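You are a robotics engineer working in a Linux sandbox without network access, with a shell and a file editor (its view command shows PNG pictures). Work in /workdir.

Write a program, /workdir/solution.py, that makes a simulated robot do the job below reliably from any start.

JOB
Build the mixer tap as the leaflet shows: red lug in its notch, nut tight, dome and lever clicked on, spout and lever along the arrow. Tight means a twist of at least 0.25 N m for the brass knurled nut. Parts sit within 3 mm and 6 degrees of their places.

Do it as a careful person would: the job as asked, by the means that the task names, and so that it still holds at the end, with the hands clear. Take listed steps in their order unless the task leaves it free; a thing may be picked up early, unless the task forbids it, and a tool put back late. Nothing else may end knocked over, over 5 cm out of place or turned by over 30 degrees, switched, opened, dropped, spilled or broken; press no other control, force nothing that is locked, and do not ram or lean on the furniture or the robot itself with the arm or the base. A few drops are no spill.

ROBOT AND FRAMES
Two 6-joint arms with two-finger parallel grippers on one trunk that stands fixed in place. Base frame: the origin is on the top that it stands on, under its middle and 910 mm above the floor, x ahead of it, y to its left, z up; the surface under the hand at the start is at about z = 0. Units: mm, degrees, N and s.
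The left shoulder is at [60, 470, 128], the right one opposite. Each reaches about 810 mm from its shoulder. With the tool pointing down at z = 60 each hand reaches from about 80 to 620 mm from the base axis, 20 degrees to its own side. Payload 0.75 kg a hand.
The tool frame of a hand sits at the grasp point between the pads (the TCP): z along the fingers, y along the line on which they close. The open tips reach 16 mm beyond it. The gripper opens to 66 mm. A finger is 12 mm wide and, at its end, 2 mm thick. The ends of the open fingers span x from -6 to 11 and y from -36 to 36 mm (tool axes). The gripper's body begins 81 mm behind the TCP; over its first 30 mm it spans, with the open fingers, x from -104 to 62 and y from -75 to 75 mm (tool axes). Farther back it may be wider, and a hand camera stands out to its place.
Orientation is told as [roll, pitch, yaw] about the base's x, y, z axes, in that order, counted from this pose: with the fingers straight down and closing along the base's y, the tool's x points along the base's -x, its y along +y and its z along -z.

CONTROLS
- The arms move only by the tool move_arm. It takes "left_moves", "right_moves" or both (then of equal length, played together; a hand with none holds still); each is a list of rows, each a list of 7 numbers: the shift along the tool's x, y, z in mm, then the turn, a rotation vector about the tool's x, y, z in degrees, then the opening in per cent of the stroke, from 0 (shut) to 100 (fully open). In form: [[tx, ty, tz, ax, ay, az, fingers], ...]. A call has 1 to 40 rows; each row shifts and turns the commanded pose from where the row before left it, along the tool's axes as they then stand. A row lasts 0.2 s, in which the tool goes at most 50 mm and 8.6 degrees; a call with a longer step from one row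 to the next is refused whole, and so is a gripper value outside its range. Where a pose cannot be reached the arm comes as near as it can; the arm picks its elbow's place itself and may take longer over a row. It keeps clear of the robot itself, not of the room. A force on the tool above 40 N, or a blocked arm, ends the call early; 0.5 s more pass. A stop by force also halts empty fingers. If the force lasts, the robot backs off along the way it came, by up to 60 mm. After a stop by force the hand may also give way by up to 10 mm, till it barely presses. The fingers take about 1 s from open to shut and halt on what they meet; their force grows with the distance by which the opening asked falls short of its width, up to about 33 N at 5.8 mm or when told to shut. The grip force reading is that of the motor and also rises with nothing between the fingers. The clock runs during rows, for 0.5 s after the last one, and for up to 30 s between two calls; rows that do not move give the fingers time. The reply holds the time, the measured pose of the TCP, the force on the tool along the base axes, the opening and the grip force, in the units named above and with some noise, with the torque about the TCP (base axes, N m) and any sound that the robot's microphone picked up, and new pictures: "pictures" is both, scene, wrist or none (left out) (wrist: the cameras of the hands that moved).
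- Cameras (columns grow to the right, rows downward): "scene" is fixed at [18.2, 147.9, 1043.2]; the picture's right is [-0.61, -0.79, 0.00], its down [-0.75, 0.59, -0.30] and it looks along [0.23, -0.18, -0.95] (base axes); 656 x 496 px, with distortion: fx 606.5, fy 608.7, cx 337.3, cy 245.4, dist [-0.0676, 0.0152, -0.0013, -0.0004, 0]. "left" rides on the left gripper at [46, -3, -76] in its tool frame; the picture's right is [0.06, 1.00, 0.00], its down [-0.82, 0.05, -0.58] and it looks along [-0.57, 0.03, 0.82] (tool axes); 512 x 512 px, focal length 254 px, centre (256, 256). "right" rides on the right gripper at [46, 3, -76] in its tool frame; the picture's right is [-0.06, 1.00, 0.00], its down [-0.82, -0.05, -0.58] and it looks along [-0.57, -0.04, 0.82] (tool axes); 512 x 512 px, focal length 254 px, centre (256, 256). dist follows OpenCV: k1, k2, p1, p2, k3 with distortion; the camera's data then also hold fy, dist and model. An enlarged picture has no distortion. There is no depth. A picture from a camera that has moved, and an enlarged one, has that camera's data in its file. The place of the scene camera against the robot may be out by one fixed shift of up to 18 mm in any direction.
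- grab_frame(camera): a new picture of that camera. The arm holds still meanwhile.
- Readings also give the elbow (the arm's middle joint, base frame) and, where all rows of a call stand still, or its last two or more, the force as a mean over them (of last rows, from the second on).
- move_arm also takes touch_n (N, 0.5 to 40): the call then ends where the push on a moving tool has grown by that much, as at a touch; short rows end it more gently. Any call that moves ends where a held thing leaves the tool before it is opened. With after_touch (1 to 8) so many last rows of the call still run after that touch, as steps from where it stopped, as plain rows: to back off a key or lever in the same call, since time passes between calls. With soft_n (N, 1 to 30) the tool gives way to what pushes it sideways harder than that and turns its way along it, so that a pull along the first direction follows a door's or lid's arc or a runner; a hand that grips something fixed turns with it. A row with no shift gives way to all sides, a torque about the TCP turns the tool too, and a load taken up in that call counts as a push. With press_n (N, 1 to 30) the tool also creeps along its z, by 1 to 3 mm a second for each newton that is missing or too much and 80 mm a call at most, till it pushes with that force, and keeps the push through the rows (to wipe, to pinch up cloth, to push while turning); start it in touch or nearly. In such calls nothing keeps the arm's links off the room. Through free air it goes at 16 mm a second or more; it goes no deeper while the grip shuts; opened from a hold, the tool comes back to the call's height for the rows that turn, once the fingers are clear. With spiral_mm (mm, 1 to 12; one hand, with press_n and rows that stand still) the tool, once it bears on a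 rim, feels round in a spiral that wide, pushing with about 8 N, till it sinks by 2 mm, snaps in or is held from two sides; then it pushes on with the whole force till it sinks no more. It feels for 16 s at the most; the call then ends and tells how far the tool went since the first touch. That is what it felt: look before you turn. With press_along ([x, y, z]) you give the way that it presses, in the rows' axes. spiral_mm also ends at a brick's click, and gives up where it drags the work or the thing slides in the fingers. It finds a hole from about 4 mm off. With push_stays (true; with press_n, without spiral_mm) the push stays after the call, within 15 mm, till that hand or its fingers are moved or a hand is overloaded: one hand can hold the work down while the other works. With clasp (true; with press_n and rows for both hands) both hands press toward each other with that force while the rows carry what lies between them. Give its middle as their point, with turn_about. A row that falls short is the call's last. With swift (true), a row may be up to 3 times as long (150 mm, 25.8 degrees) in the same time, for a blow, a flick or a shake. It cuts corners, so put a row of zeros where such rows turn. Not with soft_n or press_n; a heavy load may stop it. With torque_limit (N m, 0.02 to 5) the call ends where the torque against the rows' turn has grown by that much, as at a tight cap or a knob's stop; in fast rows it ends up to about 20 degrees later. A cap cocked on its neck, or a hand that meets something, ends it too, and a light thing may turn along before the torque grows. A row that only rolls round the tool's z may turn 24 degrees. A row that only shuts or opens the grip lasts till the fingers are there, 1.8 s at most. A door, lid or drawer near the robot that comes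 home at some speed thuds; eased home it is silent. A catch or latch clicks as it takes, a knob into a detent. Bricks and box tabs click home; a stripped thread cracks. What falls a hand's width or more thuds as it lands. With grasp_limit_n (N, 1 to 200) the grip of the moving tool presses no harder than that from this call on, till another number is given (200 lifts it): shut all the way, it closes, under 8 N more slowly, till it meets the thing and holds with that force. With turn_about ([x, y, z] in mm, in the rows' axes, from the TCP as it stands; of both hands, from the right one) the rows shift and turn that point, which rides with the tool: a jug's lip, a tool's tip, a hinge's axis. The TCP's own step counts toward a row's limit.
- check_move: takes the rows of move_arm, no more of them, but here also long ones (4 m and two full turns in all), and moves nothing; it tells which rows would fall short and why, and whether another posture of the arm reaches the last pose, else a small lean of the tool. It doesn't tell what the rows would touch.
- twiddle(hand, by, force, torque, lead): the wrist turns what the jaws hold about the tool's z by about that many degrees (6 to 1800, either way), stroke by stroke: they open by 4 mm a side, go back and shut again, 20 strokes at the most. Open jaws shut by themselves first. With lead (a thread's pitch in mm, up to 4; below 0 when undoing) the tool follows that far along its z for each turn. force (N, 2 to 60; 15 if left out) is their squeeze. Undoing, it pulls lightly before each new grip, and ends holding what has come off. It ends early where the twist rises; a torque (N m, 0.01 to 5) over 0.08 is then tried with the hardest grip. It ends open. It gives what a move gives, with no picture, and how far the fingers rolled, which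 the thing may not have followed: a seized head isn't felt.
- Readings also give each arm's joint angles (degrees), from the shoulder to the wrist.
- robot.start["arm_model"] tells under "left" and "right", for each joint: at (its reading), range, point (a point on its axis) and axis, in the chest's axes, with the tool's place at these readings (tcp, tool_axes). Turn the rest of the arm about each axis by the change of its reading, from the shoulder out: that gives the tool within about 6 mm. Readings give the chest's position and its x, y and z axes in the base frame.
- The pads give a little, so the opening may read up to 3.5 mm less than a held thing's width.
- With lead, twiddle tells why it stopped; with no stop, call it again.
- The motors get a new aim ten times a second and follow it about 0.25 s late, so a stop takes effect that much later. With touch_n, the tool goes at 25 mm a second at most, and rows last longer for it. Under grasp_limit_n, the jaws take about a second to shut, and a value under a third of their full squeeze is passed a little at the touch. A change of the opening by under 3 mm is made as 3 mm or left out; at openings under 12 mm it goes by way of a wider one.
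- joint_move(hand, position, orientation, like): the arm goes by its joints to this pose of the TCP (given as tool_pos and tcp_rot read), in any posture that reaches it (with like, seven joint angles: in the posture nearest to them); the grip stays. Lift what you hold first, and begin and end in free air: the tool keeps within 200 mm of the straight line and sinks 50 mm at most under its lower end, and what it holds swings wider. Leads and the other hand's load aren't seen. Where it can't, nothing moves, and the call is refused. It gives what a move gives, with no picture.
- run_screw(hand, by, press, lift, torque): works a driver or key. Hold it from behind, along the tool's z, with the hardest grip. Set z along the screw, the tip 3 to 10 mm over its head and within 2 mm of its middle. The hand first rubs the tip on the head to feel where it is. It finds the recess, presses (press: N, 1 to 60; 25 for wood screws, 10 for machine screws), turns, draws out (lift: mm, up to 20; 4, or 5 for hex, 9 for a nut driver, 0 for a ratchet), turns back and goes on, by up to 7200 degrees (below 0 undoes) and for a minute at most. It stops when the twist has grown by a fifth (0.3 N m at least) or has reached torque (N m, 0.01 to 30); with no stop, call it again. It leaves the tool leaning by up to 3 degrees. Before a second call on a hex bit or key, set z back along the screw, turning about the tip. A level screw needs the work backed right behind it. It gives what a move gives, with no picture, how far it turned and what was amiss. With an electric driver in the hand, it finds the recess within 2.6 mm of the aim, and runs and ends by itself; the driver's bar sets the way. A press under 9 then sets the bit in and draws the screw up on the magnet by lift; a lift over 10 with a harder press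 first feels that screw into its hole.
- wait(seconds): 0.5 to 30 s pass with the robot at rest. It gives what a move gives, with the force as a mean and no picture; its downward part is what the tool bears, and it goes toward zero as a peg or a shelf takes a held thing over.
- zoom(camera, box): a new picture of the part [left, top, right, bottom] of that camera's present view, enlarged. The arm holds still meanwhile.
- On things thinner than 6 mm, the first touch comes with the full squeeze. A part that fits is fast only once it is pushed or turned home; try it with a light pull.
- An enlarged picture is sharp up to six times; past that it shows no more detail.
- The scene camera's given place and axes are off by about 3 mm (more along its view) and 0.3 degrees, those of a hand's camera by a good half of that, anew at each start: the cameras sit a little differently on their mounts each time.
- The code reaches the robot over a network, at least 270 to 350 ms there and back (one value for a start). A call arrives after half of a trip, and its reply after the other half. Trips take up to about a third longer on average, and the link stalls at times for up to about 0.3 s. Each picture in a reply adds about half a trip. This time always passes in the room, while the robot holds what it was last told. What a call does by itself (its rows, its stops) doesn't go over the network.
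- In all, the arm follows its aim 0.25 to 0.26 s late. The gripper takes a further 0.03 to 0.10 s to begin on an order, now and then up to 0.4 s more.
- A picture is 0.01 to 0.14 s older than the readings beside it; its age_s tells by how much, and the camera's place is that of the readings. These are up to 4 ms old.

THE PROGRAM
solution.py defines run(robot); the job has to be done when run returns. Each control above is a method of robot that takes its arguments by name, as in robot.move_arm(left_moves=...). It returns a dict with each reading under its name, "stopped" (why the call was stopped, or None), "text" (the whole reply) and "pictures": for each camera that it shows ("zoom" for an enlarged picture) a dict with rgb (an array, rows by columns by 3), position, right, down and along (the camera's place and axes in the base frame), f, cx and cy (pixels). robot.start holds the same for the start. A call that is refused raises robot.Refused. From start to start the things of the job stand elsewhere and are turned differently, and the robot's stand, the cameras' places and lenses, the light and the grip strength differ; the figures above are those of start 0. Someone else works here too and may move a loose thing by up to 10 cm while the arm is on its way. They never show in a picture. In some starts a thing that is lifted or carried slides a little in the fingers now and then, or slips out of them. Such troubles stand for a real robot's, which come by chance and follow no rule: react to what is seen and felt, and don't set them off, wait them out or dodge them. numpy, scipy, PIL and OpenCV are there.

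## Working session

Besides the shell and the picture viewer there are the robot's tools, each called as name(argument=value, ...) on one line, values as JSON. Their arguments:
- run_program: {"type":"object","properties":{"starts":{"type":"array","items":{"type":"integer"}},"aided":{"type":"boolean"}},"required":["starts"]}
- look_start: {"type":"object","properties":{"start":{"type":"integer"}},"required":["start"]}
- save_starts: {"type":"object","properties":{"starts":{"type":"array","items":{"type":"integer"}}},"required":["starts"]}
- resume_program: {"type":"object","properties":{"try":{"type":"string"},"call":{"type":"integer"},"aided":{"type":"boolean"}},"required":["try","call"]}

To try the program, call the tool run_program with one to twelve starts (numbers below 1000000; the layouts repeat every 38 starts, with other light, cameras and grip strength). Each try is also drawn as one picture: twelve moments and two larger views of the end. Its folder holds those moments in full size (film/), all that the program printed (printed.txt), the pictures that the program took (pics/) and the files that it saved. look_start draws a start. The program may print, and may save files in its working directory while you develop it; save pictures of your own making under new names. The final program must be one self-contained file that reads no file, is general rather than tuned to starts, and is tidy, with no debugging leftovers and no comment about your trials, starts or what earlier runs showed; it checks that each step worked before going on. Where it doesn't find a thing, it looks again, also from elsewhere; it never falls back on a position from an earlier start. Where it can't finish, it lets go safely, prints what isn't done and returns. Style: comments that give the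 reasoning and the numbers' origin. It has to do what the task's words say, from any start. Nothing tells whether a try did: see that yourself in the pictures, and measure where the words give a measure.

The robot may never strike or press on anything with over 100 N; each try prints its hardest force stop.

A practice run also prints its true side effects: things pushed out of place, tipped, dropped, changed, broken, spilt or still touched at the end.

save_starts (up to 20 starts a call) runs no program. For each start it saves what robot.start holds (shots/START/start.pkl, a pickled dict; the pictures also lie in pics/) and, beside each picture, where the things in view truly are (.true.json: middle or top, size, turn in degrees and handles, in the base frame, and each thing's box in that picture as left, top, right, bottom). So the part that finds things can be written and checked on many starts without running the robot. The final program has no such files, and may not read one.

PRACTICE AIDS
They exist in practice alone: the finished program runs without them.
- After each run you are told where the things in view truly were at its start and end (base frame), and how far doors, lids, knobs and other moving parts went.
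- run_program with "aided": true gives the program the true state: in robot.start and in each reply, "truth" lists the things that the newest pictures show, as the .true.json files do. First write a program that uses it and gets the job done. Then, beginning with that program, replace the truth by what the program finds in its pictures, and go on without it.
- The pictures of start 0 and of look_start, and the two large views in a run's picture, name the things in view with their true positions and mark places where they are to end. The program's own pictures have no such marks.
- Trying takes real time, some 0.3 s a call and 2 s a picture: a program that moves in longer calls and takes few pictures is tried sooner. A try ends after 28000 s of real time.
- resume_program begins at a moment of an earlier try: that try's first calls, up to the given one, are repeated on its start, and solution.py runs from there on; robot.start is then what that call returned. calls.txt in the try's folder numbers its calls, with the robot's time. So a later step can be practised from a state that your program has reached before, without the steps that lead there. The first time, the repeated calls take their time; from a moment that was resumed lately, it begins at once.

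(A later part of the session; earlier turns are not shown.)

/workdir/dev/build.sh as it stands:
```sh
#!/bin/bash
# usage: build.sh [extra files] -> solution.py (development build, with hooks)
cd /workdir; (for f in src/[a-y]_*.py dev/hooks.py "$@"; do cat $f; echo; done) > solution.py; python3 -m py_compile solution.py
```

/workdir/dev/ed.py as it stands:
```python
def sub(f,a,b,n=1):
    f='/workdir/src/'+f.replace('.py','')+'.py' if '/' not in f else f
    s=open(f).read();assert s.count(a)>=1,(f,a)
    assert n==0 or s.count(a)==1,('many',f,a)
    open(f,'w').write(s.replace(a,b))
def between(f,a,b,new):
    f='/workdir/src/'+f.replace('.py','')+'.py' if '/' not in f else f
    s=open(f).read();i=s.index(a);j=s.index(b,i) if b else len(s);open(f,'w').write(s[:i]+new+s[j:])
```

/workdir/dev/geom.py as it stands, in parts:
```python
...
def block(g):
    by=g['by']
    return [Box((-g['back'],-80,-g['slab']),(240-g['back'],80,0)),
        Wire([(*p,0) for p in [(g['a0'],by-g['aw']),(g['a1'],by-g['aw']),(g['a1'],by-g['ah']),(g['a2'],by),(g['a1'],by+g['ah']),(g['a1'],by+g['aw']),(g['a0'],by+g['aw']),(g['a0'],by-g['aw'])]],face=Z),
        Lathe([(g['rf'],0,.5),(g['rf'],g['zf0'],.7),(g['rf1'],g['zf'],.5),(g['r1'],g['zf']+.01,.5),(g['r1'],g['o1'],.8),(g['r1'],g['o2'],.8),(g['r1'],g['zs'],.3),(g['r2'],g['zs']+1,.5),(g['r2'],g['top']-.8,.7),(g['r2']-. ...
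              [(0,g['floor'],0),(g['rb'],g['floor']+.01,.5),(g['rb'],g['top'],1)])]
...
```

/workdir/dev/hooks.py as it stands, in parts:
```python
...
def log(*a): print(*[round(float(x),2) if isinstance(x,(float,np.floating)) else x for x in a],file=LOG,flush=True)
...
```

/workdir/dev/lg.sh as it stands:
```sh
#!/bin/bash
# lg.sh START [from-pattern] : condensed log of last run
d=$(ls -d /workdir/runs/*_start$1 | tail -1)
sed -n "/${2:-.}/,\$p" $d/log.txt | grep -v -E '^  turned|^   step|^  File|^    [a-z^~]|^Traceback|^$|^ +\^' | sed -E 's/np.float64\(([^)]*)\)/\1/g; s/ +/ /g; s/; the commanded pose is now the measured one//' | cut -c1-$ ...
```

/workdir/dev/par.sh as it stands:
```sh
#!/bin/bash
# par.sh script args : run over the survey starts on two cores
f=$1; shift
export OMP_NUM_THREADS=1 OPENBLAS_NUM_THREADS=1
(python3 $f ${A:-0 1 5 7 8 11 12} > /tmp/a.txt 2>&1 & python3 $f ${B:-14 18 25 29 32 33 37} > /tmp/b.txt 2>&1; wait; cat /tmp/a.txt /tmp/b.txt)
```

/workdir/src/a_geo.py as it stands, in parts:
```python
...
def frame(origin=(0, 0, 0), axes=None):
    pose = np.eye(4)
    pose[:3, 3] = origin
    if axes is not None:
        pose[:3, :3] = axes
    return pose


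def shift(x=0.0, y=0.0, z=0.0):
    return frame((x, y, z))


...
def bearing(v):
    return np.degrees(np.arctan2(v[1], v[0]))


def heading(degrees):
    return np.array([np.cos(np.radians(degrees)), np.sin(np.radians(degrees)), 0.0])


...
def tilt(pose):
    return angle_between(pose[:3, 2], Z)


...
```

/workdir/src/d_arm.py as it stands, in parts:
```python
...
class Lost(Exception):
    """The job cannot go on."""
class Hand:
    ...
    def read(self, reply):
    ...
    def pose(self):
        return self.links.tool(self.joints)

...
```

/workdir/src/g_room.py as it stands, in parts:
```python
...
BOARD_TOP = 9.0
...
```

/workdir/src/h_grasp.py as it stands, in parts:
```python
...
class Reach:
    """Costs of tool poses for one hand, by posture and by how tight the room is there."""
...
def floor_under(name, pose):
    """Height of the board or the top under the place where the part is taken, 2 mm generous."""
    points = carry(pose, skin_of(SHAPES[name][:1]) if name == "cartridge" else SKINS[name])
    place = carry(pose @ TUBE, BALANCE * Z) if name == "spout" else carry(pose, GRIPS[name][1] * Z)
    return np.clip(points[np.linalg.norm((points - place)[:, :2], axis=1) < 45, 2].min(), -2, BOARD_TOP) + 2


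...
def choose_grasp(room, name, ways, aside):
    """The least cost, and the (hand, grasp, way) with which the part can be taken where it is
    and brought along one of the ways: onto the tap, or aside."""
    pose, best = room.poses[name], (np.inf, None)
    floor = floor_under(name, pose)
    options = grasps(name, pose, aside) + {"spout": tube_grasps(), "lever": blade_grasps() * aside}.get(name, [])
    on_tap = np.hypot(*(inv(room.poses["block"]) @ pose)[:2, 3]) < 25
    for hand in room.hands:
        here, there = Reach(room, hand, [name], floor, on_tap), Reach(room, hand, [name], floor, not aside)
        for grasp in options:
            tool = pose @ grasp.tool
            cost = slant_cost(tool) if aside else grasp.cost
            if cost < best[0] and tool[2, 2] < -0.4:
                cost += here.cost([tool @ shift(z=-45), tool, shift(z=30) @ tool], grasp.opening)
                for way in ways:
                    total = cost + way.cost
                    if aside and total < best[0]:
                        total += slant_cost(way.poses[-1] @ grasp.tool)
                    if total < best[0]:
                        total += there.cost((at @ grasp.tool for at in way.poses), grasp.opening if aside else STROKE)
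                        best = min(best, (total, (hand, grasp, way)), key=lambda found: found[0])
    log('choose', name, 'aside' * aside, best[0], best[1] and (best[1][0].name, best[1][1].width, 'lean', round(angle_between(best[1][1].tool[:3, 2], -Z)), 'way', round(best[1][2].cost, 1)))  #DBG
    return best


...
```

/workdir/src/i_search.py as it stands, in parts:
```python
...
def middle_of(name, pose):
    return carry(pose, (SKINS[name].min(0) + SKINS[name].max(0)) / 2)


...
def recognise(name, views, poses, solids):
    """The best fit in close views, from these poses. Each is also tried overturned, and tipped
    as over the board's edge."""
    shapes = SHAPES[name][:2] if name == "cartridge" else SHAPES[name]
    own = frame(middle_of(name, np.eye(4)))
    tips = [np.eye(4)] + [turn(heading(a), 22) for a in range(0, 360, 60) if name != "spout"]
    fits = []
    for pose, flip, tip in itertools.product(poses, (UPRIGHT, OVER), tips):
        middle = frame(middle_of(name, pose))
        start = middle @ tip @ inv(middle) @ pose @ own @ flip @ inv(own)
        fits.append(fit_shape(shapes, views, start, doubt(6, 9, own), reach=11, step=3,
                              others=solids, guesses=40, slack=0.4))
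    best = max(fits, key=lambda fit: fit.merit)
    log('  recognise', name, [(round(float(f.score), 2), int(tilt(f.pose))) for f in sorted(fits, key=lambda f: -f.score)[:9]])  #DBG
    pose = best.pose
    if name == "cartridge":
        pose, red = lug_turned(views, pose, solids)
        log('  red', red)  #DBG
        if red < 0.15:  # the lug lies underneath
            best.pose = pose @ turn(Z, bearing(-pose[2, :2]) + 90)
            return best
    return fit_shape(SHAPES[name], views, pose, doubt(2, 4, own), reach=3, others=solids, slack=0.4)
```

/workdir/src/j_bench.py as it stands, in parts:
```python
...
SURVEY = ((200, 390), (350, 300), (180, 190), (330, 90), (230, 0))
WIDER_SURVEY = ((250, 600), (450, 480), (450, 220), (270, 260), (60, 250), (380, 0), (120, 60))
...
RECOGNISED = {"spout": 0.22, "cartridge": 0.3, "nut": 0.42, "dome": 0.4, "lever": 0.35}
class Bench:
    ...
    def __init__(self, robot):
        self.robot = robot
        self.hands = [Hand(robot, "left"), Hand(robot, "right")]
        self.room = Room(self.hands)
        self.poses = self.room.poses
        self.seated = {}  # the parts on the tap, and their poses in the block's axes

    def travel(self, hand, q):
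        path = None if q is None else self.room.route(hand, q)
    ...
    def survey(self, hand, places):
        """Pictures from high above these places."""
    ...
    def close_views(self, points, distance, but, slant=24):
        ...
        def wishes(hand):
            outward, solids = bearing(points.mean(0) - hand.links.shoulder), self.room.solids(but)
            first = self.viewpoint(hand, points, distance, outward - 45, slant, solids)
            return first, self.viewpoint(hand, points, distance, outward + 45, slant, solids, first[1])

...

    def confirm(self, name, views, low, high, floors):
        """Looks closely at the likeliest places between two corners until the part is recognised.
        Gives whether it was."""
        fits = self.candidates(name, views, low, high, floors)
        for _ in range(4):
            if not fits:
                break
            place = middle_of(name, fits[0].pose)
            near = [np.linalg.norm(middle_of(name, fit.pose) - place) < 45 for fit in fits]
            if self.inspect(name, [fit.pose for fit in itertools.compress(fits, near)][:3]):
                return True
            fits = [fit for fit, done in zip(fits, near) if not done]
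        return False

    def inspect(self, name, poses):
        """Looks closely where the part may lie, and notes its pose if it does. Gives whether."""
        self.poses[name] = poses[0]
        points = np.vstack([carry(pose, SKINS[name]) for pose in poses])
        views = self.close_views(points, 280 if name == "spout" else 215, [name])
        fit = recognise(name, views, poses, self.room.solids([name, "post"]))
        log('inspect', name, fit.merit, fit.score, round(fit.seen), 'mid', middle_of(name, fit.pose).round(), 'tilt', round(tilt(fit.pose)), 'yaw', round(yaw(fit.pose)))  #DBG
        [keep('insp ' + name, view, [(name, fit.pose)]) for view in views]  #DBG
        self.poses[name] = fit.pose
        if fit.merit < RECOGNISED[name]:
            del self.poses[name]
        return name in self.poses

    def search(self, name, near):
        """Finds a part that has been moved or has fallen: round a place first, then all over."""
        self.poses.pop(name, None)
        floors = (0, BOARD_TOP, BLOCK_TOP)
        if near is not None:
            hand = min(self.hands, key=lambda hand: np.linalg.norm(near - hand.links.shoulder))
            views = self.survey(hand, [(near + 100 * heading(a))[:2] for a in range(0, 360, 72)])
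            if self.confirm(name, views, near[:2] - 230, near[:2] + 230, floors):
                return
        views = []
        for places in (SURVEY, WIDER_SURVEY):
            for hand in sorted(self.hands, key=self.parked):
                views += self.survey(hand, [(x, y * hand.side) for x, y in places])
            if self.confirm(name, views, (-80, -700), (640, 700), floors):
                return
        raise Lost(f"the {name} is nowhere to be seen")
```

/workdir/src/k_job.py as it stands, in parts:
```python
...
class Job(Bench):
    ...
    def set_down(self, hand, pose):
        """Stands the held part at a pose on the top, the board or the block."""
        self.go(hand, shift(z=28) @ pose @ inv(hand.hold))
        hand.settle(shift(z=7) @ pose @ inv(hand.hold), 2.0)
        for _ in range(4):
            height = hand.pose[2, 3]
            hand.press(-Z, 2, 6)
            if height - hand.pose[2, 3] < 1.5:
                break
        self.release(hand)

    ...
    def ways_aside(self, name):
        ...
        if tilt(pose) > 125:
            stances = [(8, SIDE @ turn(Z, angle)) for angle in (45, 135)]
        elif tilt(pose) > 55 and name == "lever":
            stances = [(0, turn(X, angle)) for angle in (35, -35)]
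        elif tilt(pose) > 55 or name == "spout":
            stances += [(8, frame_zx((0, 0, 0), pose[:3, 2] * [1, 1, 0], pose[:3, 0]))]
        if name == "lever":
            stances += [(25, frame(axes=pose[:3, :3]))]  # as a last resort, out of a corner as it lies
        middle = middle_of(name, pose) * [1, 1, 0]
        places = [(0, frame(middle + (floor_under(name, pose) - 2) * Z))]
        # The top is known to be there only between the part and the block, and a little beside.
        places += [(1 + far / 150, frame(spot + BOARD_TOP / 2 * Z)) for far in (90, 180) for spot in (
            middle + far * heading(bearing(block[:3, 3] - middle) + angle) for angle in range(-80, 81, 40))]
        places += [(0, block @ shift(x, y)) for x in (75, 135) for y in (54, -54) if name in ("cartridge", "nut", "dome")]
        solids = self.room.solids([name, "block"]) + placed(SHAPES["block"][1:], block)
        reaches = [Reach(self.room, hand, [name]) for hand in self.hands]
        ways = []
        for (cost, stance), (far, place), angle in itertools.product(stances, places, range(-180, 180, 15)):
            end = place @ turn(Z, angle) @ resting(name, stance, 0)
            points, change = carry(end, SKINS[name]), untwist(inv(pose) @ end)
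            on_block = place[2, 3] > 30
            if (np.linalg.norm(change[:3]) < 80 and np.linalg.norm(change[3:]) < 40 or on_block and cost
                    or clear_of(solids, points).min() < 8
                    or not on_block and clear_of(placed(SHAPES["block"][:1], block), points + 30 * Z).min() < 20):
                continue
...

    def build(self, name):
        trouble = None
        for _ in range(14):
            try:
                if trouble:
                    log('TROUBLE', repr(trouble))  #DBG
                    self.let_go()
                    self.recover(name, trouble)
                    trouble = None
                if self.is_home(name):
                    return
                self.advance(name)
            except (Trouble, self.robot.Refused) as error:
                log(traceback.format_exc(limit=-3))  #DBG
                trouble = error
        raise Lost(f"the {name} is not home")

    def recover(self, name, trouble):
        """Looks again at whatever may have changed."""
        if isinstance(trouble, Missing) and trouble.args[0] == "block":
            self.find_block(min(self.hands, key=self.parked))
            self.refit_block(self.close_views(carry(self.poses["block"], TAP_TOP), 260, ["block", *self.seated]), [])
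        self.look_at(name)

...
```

```bash
cd /workdir; cat > /tmp/e.py <<'EOF'
exec(open('/workdir/dev/ed.py').read())
between('k_job','''        middle = middle_of(name, pose) * [1, 1, 0]''','''        places += [(0, block @ shift(x, y))''','''        # The top is known to be there only between the part and the block, and a little beside.
        # The board may lie on it; the last millimetres are felt.
        middle = middle_of(name, pose) * [1, 1, 0] + BOARD_TOP * Z
        places = [(0, frame(middle))] + [
            (1 + far / 150, frame(middle + far * heading(bearing(block[:3, 3] - middle) + angle)))
            for far in (90, 180) for angle in range(-80, 81, 40)]
''')
sub('h_grasp','Reach(room, hand, [name], floor, not aside)','Reach(room, hand, [name], at_tap=not aside)')
sub('k_job','''        for _ in range(4):
            height = hand.pose[2, 3]''','''        for _ in range(6):
            height = hand.pose[2, 3]''')
EOF
python3 /tmp/e.py; dev/build.sh; time A="1 10 lever" B="2 10 lever" dev/par.sh dev/plan2.py | grep -E 'NONE|aside[23][0-9]';  A="3 15" B="4 15" dev/par.sh dev/plan2.py;  A="5 7 12" B="32 29 11" dev/par.sh dev/plan.py
```

```text
3 lever [354.  29.] t173 gap 19 aside33(r t173 d180) aside3(l t35 d0) home2 3s
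29 lever [153.  79.] t90 gap 23 NONE 1s
30 spout [173. 229.] t90 gap 27 home4 0s
12 cartridge [ 258. -259.] t90 gap 32 home6 0s
16 nut [ 192. -379.] t180 gap 27 aside18(r t90 d90) home5 3s
14 dome [101. 157.] t180 gap 58 aside14(l t90 d0) home5 2s
11 lever [350. 169.] t90 gap 56 aside4(l t35 d0) home4 2s
25 spout [329. 243.] t90 gap 25 home5 0s
24 cartridge [ 397. -302.] t90 gap 7 home11 0s
34 nut [141. 151.] t180 gap 50 aside25(l t90 d90) home7 2s
5 dome [153. 188.] t180 gap 128 aside13(l t90 d0) home4 2s
35 lever [162. 267.] t90 gap 72 aside4(l t35 d0) home4 2s
36 spout [ 258. -309.] t90 gap 10 home5 0s
32 cartridge [350. 340.] t90 gap 33 home9 0s
21 nut [ 294. -301.] t180 gap 81 aside18(r t90 d0) home4 2s
30 dome [ 121. -252.] t180 gap 91 aside13(r t90 d0) home4 3s
26 lever [ 206. -230.] t90 gap 96 aside4(r t35 d0) home2 2s
27 spout [366. 368.] t90 gap 37 home6 0s
21 cartridge [ 323. -279.] t90 gap 46 aside10(r t90 d0) home6 1s
35 nut [ 426. -114.] t90 gap 33 aside12(r t90 d180) home4 1s
19 dome [419.  62.] t90 gap 26 aside9(l t90 d0) home5 1s
24 lever [ 150. -212.] t173 gap 53 aside13(r t90 d0) aside3(r t35 d0) home3 4s
18 spout [ 349. -348.] t90 gap 12 home4 0s
14 cartridge [430. -54.] t90 gap 4 NONE 1s
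32 nut [227. 286.] t90 gap 78 home4 0s
37 dome [366.  93.] t180 gap 27 aside15(l t90 d90) home4 2s
5 lever [ 169. -325.] t173 gap 50 aside13(r t90 d0) aside3(r t35 d0) home5 6s
5 spout [ 364. -329.] t90 gap 12 home4 0s
31 cartridge [258. 196.] t90 gap 4 home10 0s
12 nut [ 97. 135.] t180 gap 9 NONE 1s
29 dome [194. -81.] t90 gap 5 NONE 1s
35 lever [ 351. -286.] t173 gap 22 aside13(r t90 d0) aside3(r t35 d0) home3 4s
5 3s spout  4.2 r lean 73 way 0 | s spout 0 57.8 l lean 8 arc 0 | spout  7.5 r lean 64 way 3.3 | s spout -30 86.5 l lean 8 arc -30 | s spout -4 61.4 r lean 0 arc -4 | car  inf None | car aside 12.5 l lean 120 way 10.4 | car  7.9 l lean way 0 | nut  2 l lean 8 way 0 | s nut -300 313 l lean 0 arc -300 | dome  0.6 l lean 16 way 0 | lever  2.7 l lean 10 way 0
7 3s spout  3.8 r lean 70 way 0 | s spout 0 58.8 l lean 0 arc 0 | spout  3.9 r lean 73 way 0 | s spout 0 58.8 l lean 0 arc 0 | s spout -4 61.8 r lean 0 arc -4 | car  16.4 l lean 65 way 3.3 | car aside 8.1 l lean 60 way 0 | car  8.6 l lean 55 way 0 | nut  1.2 l lean 0 way 0 | s nut -300 352.9 l lean 0 arc -300 | dome  0 l lean 0 way 0 | lever  2 l lean 0 way 0
12 3s spout  4.3 r lean 64 way 0 | s spout 0 58.6 l lean 0 arc 0 | spout  9.2 r lean 77 way 3.3 | s spout -30 87.1 l lean 0 arc -30 | s spout -4 61.9 r lean 0 arc -4 | car  6.2 l lean 32 way 0 | car  20.4 l lean 78 way 3.2 | car aside 10 l lean 90 way 9 | nut  1.2 l lean 0 way 0 | s nut -300 352.7 l lean 0 arc -300 | dome  0 l lean 0 way 0 | lever  1.9 l lean 0 way 0
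32 4s spout  3.6 r lean 70 way 0 | s spout 0 58.6 l lean 0 arc 0 | spout  3.8 r lean 73 way 0 | s spout 0 58.6 l lean 0 arc 0 | s spout -4 61.7 r lean 0 arc -4 | car  18.1 l lean 78 way 3.3 | car aside 12.4 l lean 75 way 10.4 | car  24.3 l lean 90 way 3.2 | car aside 11.9 l lean 90 way 10.7 | nut  1.2 l lean 0 way 0 | s nut -300 352.7 l lean 0 arc -300 | dome  0 l lean 0 way 0 | lever  1.9 l lean 0 way 0
29 3s spout  4.1 r lean 70 way 0 | s spout 0 58.4 r lean 8 arc 0 | spout  7.3 r lean 68 way 4 | s spout -90 145.6 r lean 8 arc -90 | s spout -4 61.8 l lean 0 arc -4 | car  10 l lean way 3.7 | car  8.9 l lean 55 way 0 | nut  4 l lean 32 way 0 | s nut -300 352.6 r lean 0 arc -300 | dome  2.7 l lean 32 way 0 | lever  4.4 l lean 32 way 0
11 2s spout  5.3 r lean 32 way 0 | spout  6.4 r lean 59 way 0 | s spout 0 59.1 r lean 0 arc 0 | s spout -4 58.1 r lean 12 arc -4 | nut  2.9 l lean 20 way 0 | s nut -300 352.8 r lean 0 arc -300 | dome  1.5 l lean 25 way 0 | lever  3.8 l lean 20 way 0
real	0m31.002s
user	0m57.138s
sys	0m0.165s
```

run_program(starts=[25,10,5,32,7,33])

```text
start 25: the program ran to its end; ended at 837 s after 275 calls; force stops 0; side effects: none; picture: runs/023_start25/film.png
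truly, at the start (base frame, mm): tap body block middle [188.0, 14.0, 80.0], turned -174.0 degrees; tap cartridge middle [138.0, 263.0, 42.0], turned 115.0 degrees; swivel spout middle [293.0, -228.0, 67.0], turned 2.0 degrees; brass knurled nut middle [210.0, 328.0, 19.0], turned -11.0 degrees; chrome dome cover middle [250.0, -134.0, 36.0], turned -56.0 degrees; tap lever middle [349.0, 336.0, 15.0], turned 166.0 degrees; tap parts board middle [279.0, -28.0, 40.0], turned -88.0 degrees
truly, at the end (base frame, mm): tap body block middle [188.0, 15.0, 80.0], turned -174.0 degrees; tap cartridge middle [138.0, 266.0, 42.0], turned 115.0 degrees; swivel spout middle [160.0, 14.0, 128.0], turned -176.0 degrees; brass knurled nut middle [210.0, 328.0, 19.0], turned -11.0 degrees; chrome dome cover middle [250.0, -134.0, 36.0], turned -56.0 degrees; tap lever middle [349.0, 337.0, 15.0], turned 166.0 degrees
Stopped: the cartridge is not home. Not done: cartridge, nut, dome, lever.

start 10: the program ran to its end; ended at 1132 s after 430 calls; force stops 0; side effects: none; picture: runs/023_start10/film.png
truly, at the start (base frame, mm): tap body block middle [277.0, -82.0, 84.0], turned 61.0 degrees; tap cartridge middle [184.0, 117.0, 42.0], turned -111.0 degrees; swivel spout middle [230.0, -308.0, 30.0], turned -14.0 degrees; brass knurled nut middle [223.0, 298.0, 19.0], turned -91.0 degrees; chrome dome cover middle [283.0, 111.0, 36.0], turned 89.0 degrees; tap lever middle [338.0, 367.0, 19.0], turned 121.0 degrees; tap parts board middle [296.0, -62.0, 40.0], turned -90.0 degrees; tap leaflet middle [597.0, -79.0, 133.0], turned -102.0 degrees
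truly, at the end (base frame, mm): tap body block middle [278.0, -82.0, 84.0], turned 61.0 degrees; tap cartridge middle [249.0, -135.0, 164.0], turned 57.0 degrees; swivel spout middle [290.0, -59.0, 133.0], turned 61.0 degrees; brass knurled nut middle [248.0, -134.0, 161.0], turned -38.0 degrees; chrome dome cover middle [248.0, -134.0, 157.0], turned 81.0 degrees; tap lever middle [338.0, 367.0, 19.0], turned 121.0 degrees
Stopped: the lever is not home. Not done: lever.

start 5: the program ran to its end; ended at 1084 s after 439 calls; force stops 0; side effects: none; picture: runs/023_start5/film.png
truly, at the start (base frame, mm): tap body block middle [308.0, 5.0, 84.0], turned -151.0 degrees; tap cartridge middle [94.0, 307.0, 16.0], turned -93.0 degrees; swivel spout middle [272.0, -270.0, 30.0], turned 16.0 degrees; brass knurled nut middle [227.0, 360.0, 22.0], turned -127.0 degrees; chrome dome cover middle [299.0, 209.0, 36.0], turned -89.0 degrees; tap lever middle [350.0, 305.0, 28.0], turned 16.0 degrees; tap parts board middle [296.0, 14.0, 40.0], turned -89.0 degrees; tap leaflet middle [567.0, -132.0, 133.0], turned -91.0 degrees
truly, at the end (base frame, mm): tap body block middle [314.0, 7.0, 84.0], turned -150.0 degrees; tap cartridge middle [365.0, 39.0, 164.0], turned -151.0 degrees; swivel spout middle [291.0, -4.0, 133.0], turned -151.0 degrees; brass knurled nut middle [366.0, 37.0, 161.0], turned 24.0 degrees; chrome dome cover middle [366.0, 37.0, 157.0], turned -70.0 degrees; tap lever middle [333.0, 19.0, 205.0], turned -150.0 degrees
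The tap is built.

start 32: the program ran to its end; ended at 919 s after 356 calls; force stops 0; side effects: none; picture: runs/023_start32/film.png
truly, at the start (base frame, mm): tap body block middle [253.0, -28.0, 84.0], turned -88.0 degrees; tap cartridge middle [82.0, 76.0, 19.0], turned 92.0 degrees; swivel spout middle [266.0, -275.0, 30.0], turned 117.0 degrees; brass knurled nut middle [226.0, 282.0, 23.0], turned -178.0 degrees; chrome dome cover middle [290.0, 169.0, 36.0], turned -88.0 degrees; tap lever middle [392.0, 251.0, 28.0], turned 75.0 degrees; tap parts board middle [293.0, -26.0, 40.0], turned -88.0 degrees; tap leaflet middle [598.0, -102.0, 133.0], turned -83.0 degrees
truly, at the end (base frame, mm): tap body block middle [255.0, -30.0, 84.0], turned -88.0 degrees; tap cartridge middle [251.0, 30.0, 164.0], turned -88.0 degrees; swivel spout middle [258.0, -55.0, 133.0], turned -86.0 degrees; brass knurled nut middle [253.0, 30.0, 161.0], turned 25.0 degrees; chrome dome cover middle [253.0, 30.0, 157.0], turned -99.0 degrees; tap lever middle [256.0, -8.0, 205.0], turned -86.0 degrees
The tap is built.

start 7: the program ran to its end; ended at 1010 s after 363 calls; force stops 0; side effects: none; picture: runs/023_start7/film.png
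truly, at the start (base frame, mm): tap body block middle [256.0, 0.0, 84.0], turned -90.0 degrees; tap cartridge middle [78.0, 126.0, 18.0], turned 94.0 degrees; swivel spout middle [238.0, -264.0, 29.0], turned -141.0 degrees; brass knurled nut middle [279.0, 294.0, 23.0], turned -169.0 degrees; chrome dome cover middle [301.0, 195.0, 36.0], turned -90.0 degrees; tap lever middle [222.0, 376.0, 19.0], turned 171.0 degrees; tap parts board middle [296.0, 0.0, 40.0], turned -90.0 degrees; tap leaflet middle [611.0, -32.0, 133.0], turned -82.0 degrees
truly, at the end (base frame, mm): tap body block middle [258.0, -2.0, 84.0], turned -90.0 degrees; tap cartridge middle [256.0, 57.0, 164.0], turned -90.0 degrees; swivel spout middle [257.0, -28.0, 133.0], turned -91.0 degrees; brass knurled nut middle [258.0, 58.0, 161.0], turned 155.0 degrees; chrome dome cover middle [258.0, 58.0, 157.0], turned -105.0 degrees; tap lever middle [222.0, 376.0, 19.0], turned 171.0 degrees
Stopped: the lever is not home. Not done: lever.

start 33: the program ran to its end; ended at 859 s after 325 calls; force stops 0; side effects: none; picture: runs/023_start33/film.png
truly, at the start (base frame, mm): tap body block middle [194.0, -76.0, 80.0], turned -177.0 degrees; tap cartridge middle [147.0, 50.0, 42.0], turned -70.0 degrees; swivel spout middle [245.0, -226.0, 30.0], turned 22.0 degrees; brass knurled nut middle [240.0, 372.0, 14.0], turned -27.0 degrees; chrome dome cover middle [304.0, 101.0, 36.0], turned 155.0 degrees; tap lever middle [411.0, 373.0, 13.0], turned 90.0 degrees; tap parts board middle [290.0, -12.0, 40.0], turned -91.0 degrees; tap leaflet middle [595.0, -11.0, 133.0], turned -101.0 degrees
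truly, at the end (base frame, mm): tap body block middle [197.0, -75.0, 80.0], turned -177.0 degrees; swivel spout middle [169.0, -75.0, 128.0], turned -178.0 degrees; chrome dome cover middle [253.0, -73.0, 156.0], turned 157.0 degrees; tap lever middle [212.0, -74.0, 202.0], turned -178.0 degrees
The tap is built.
```

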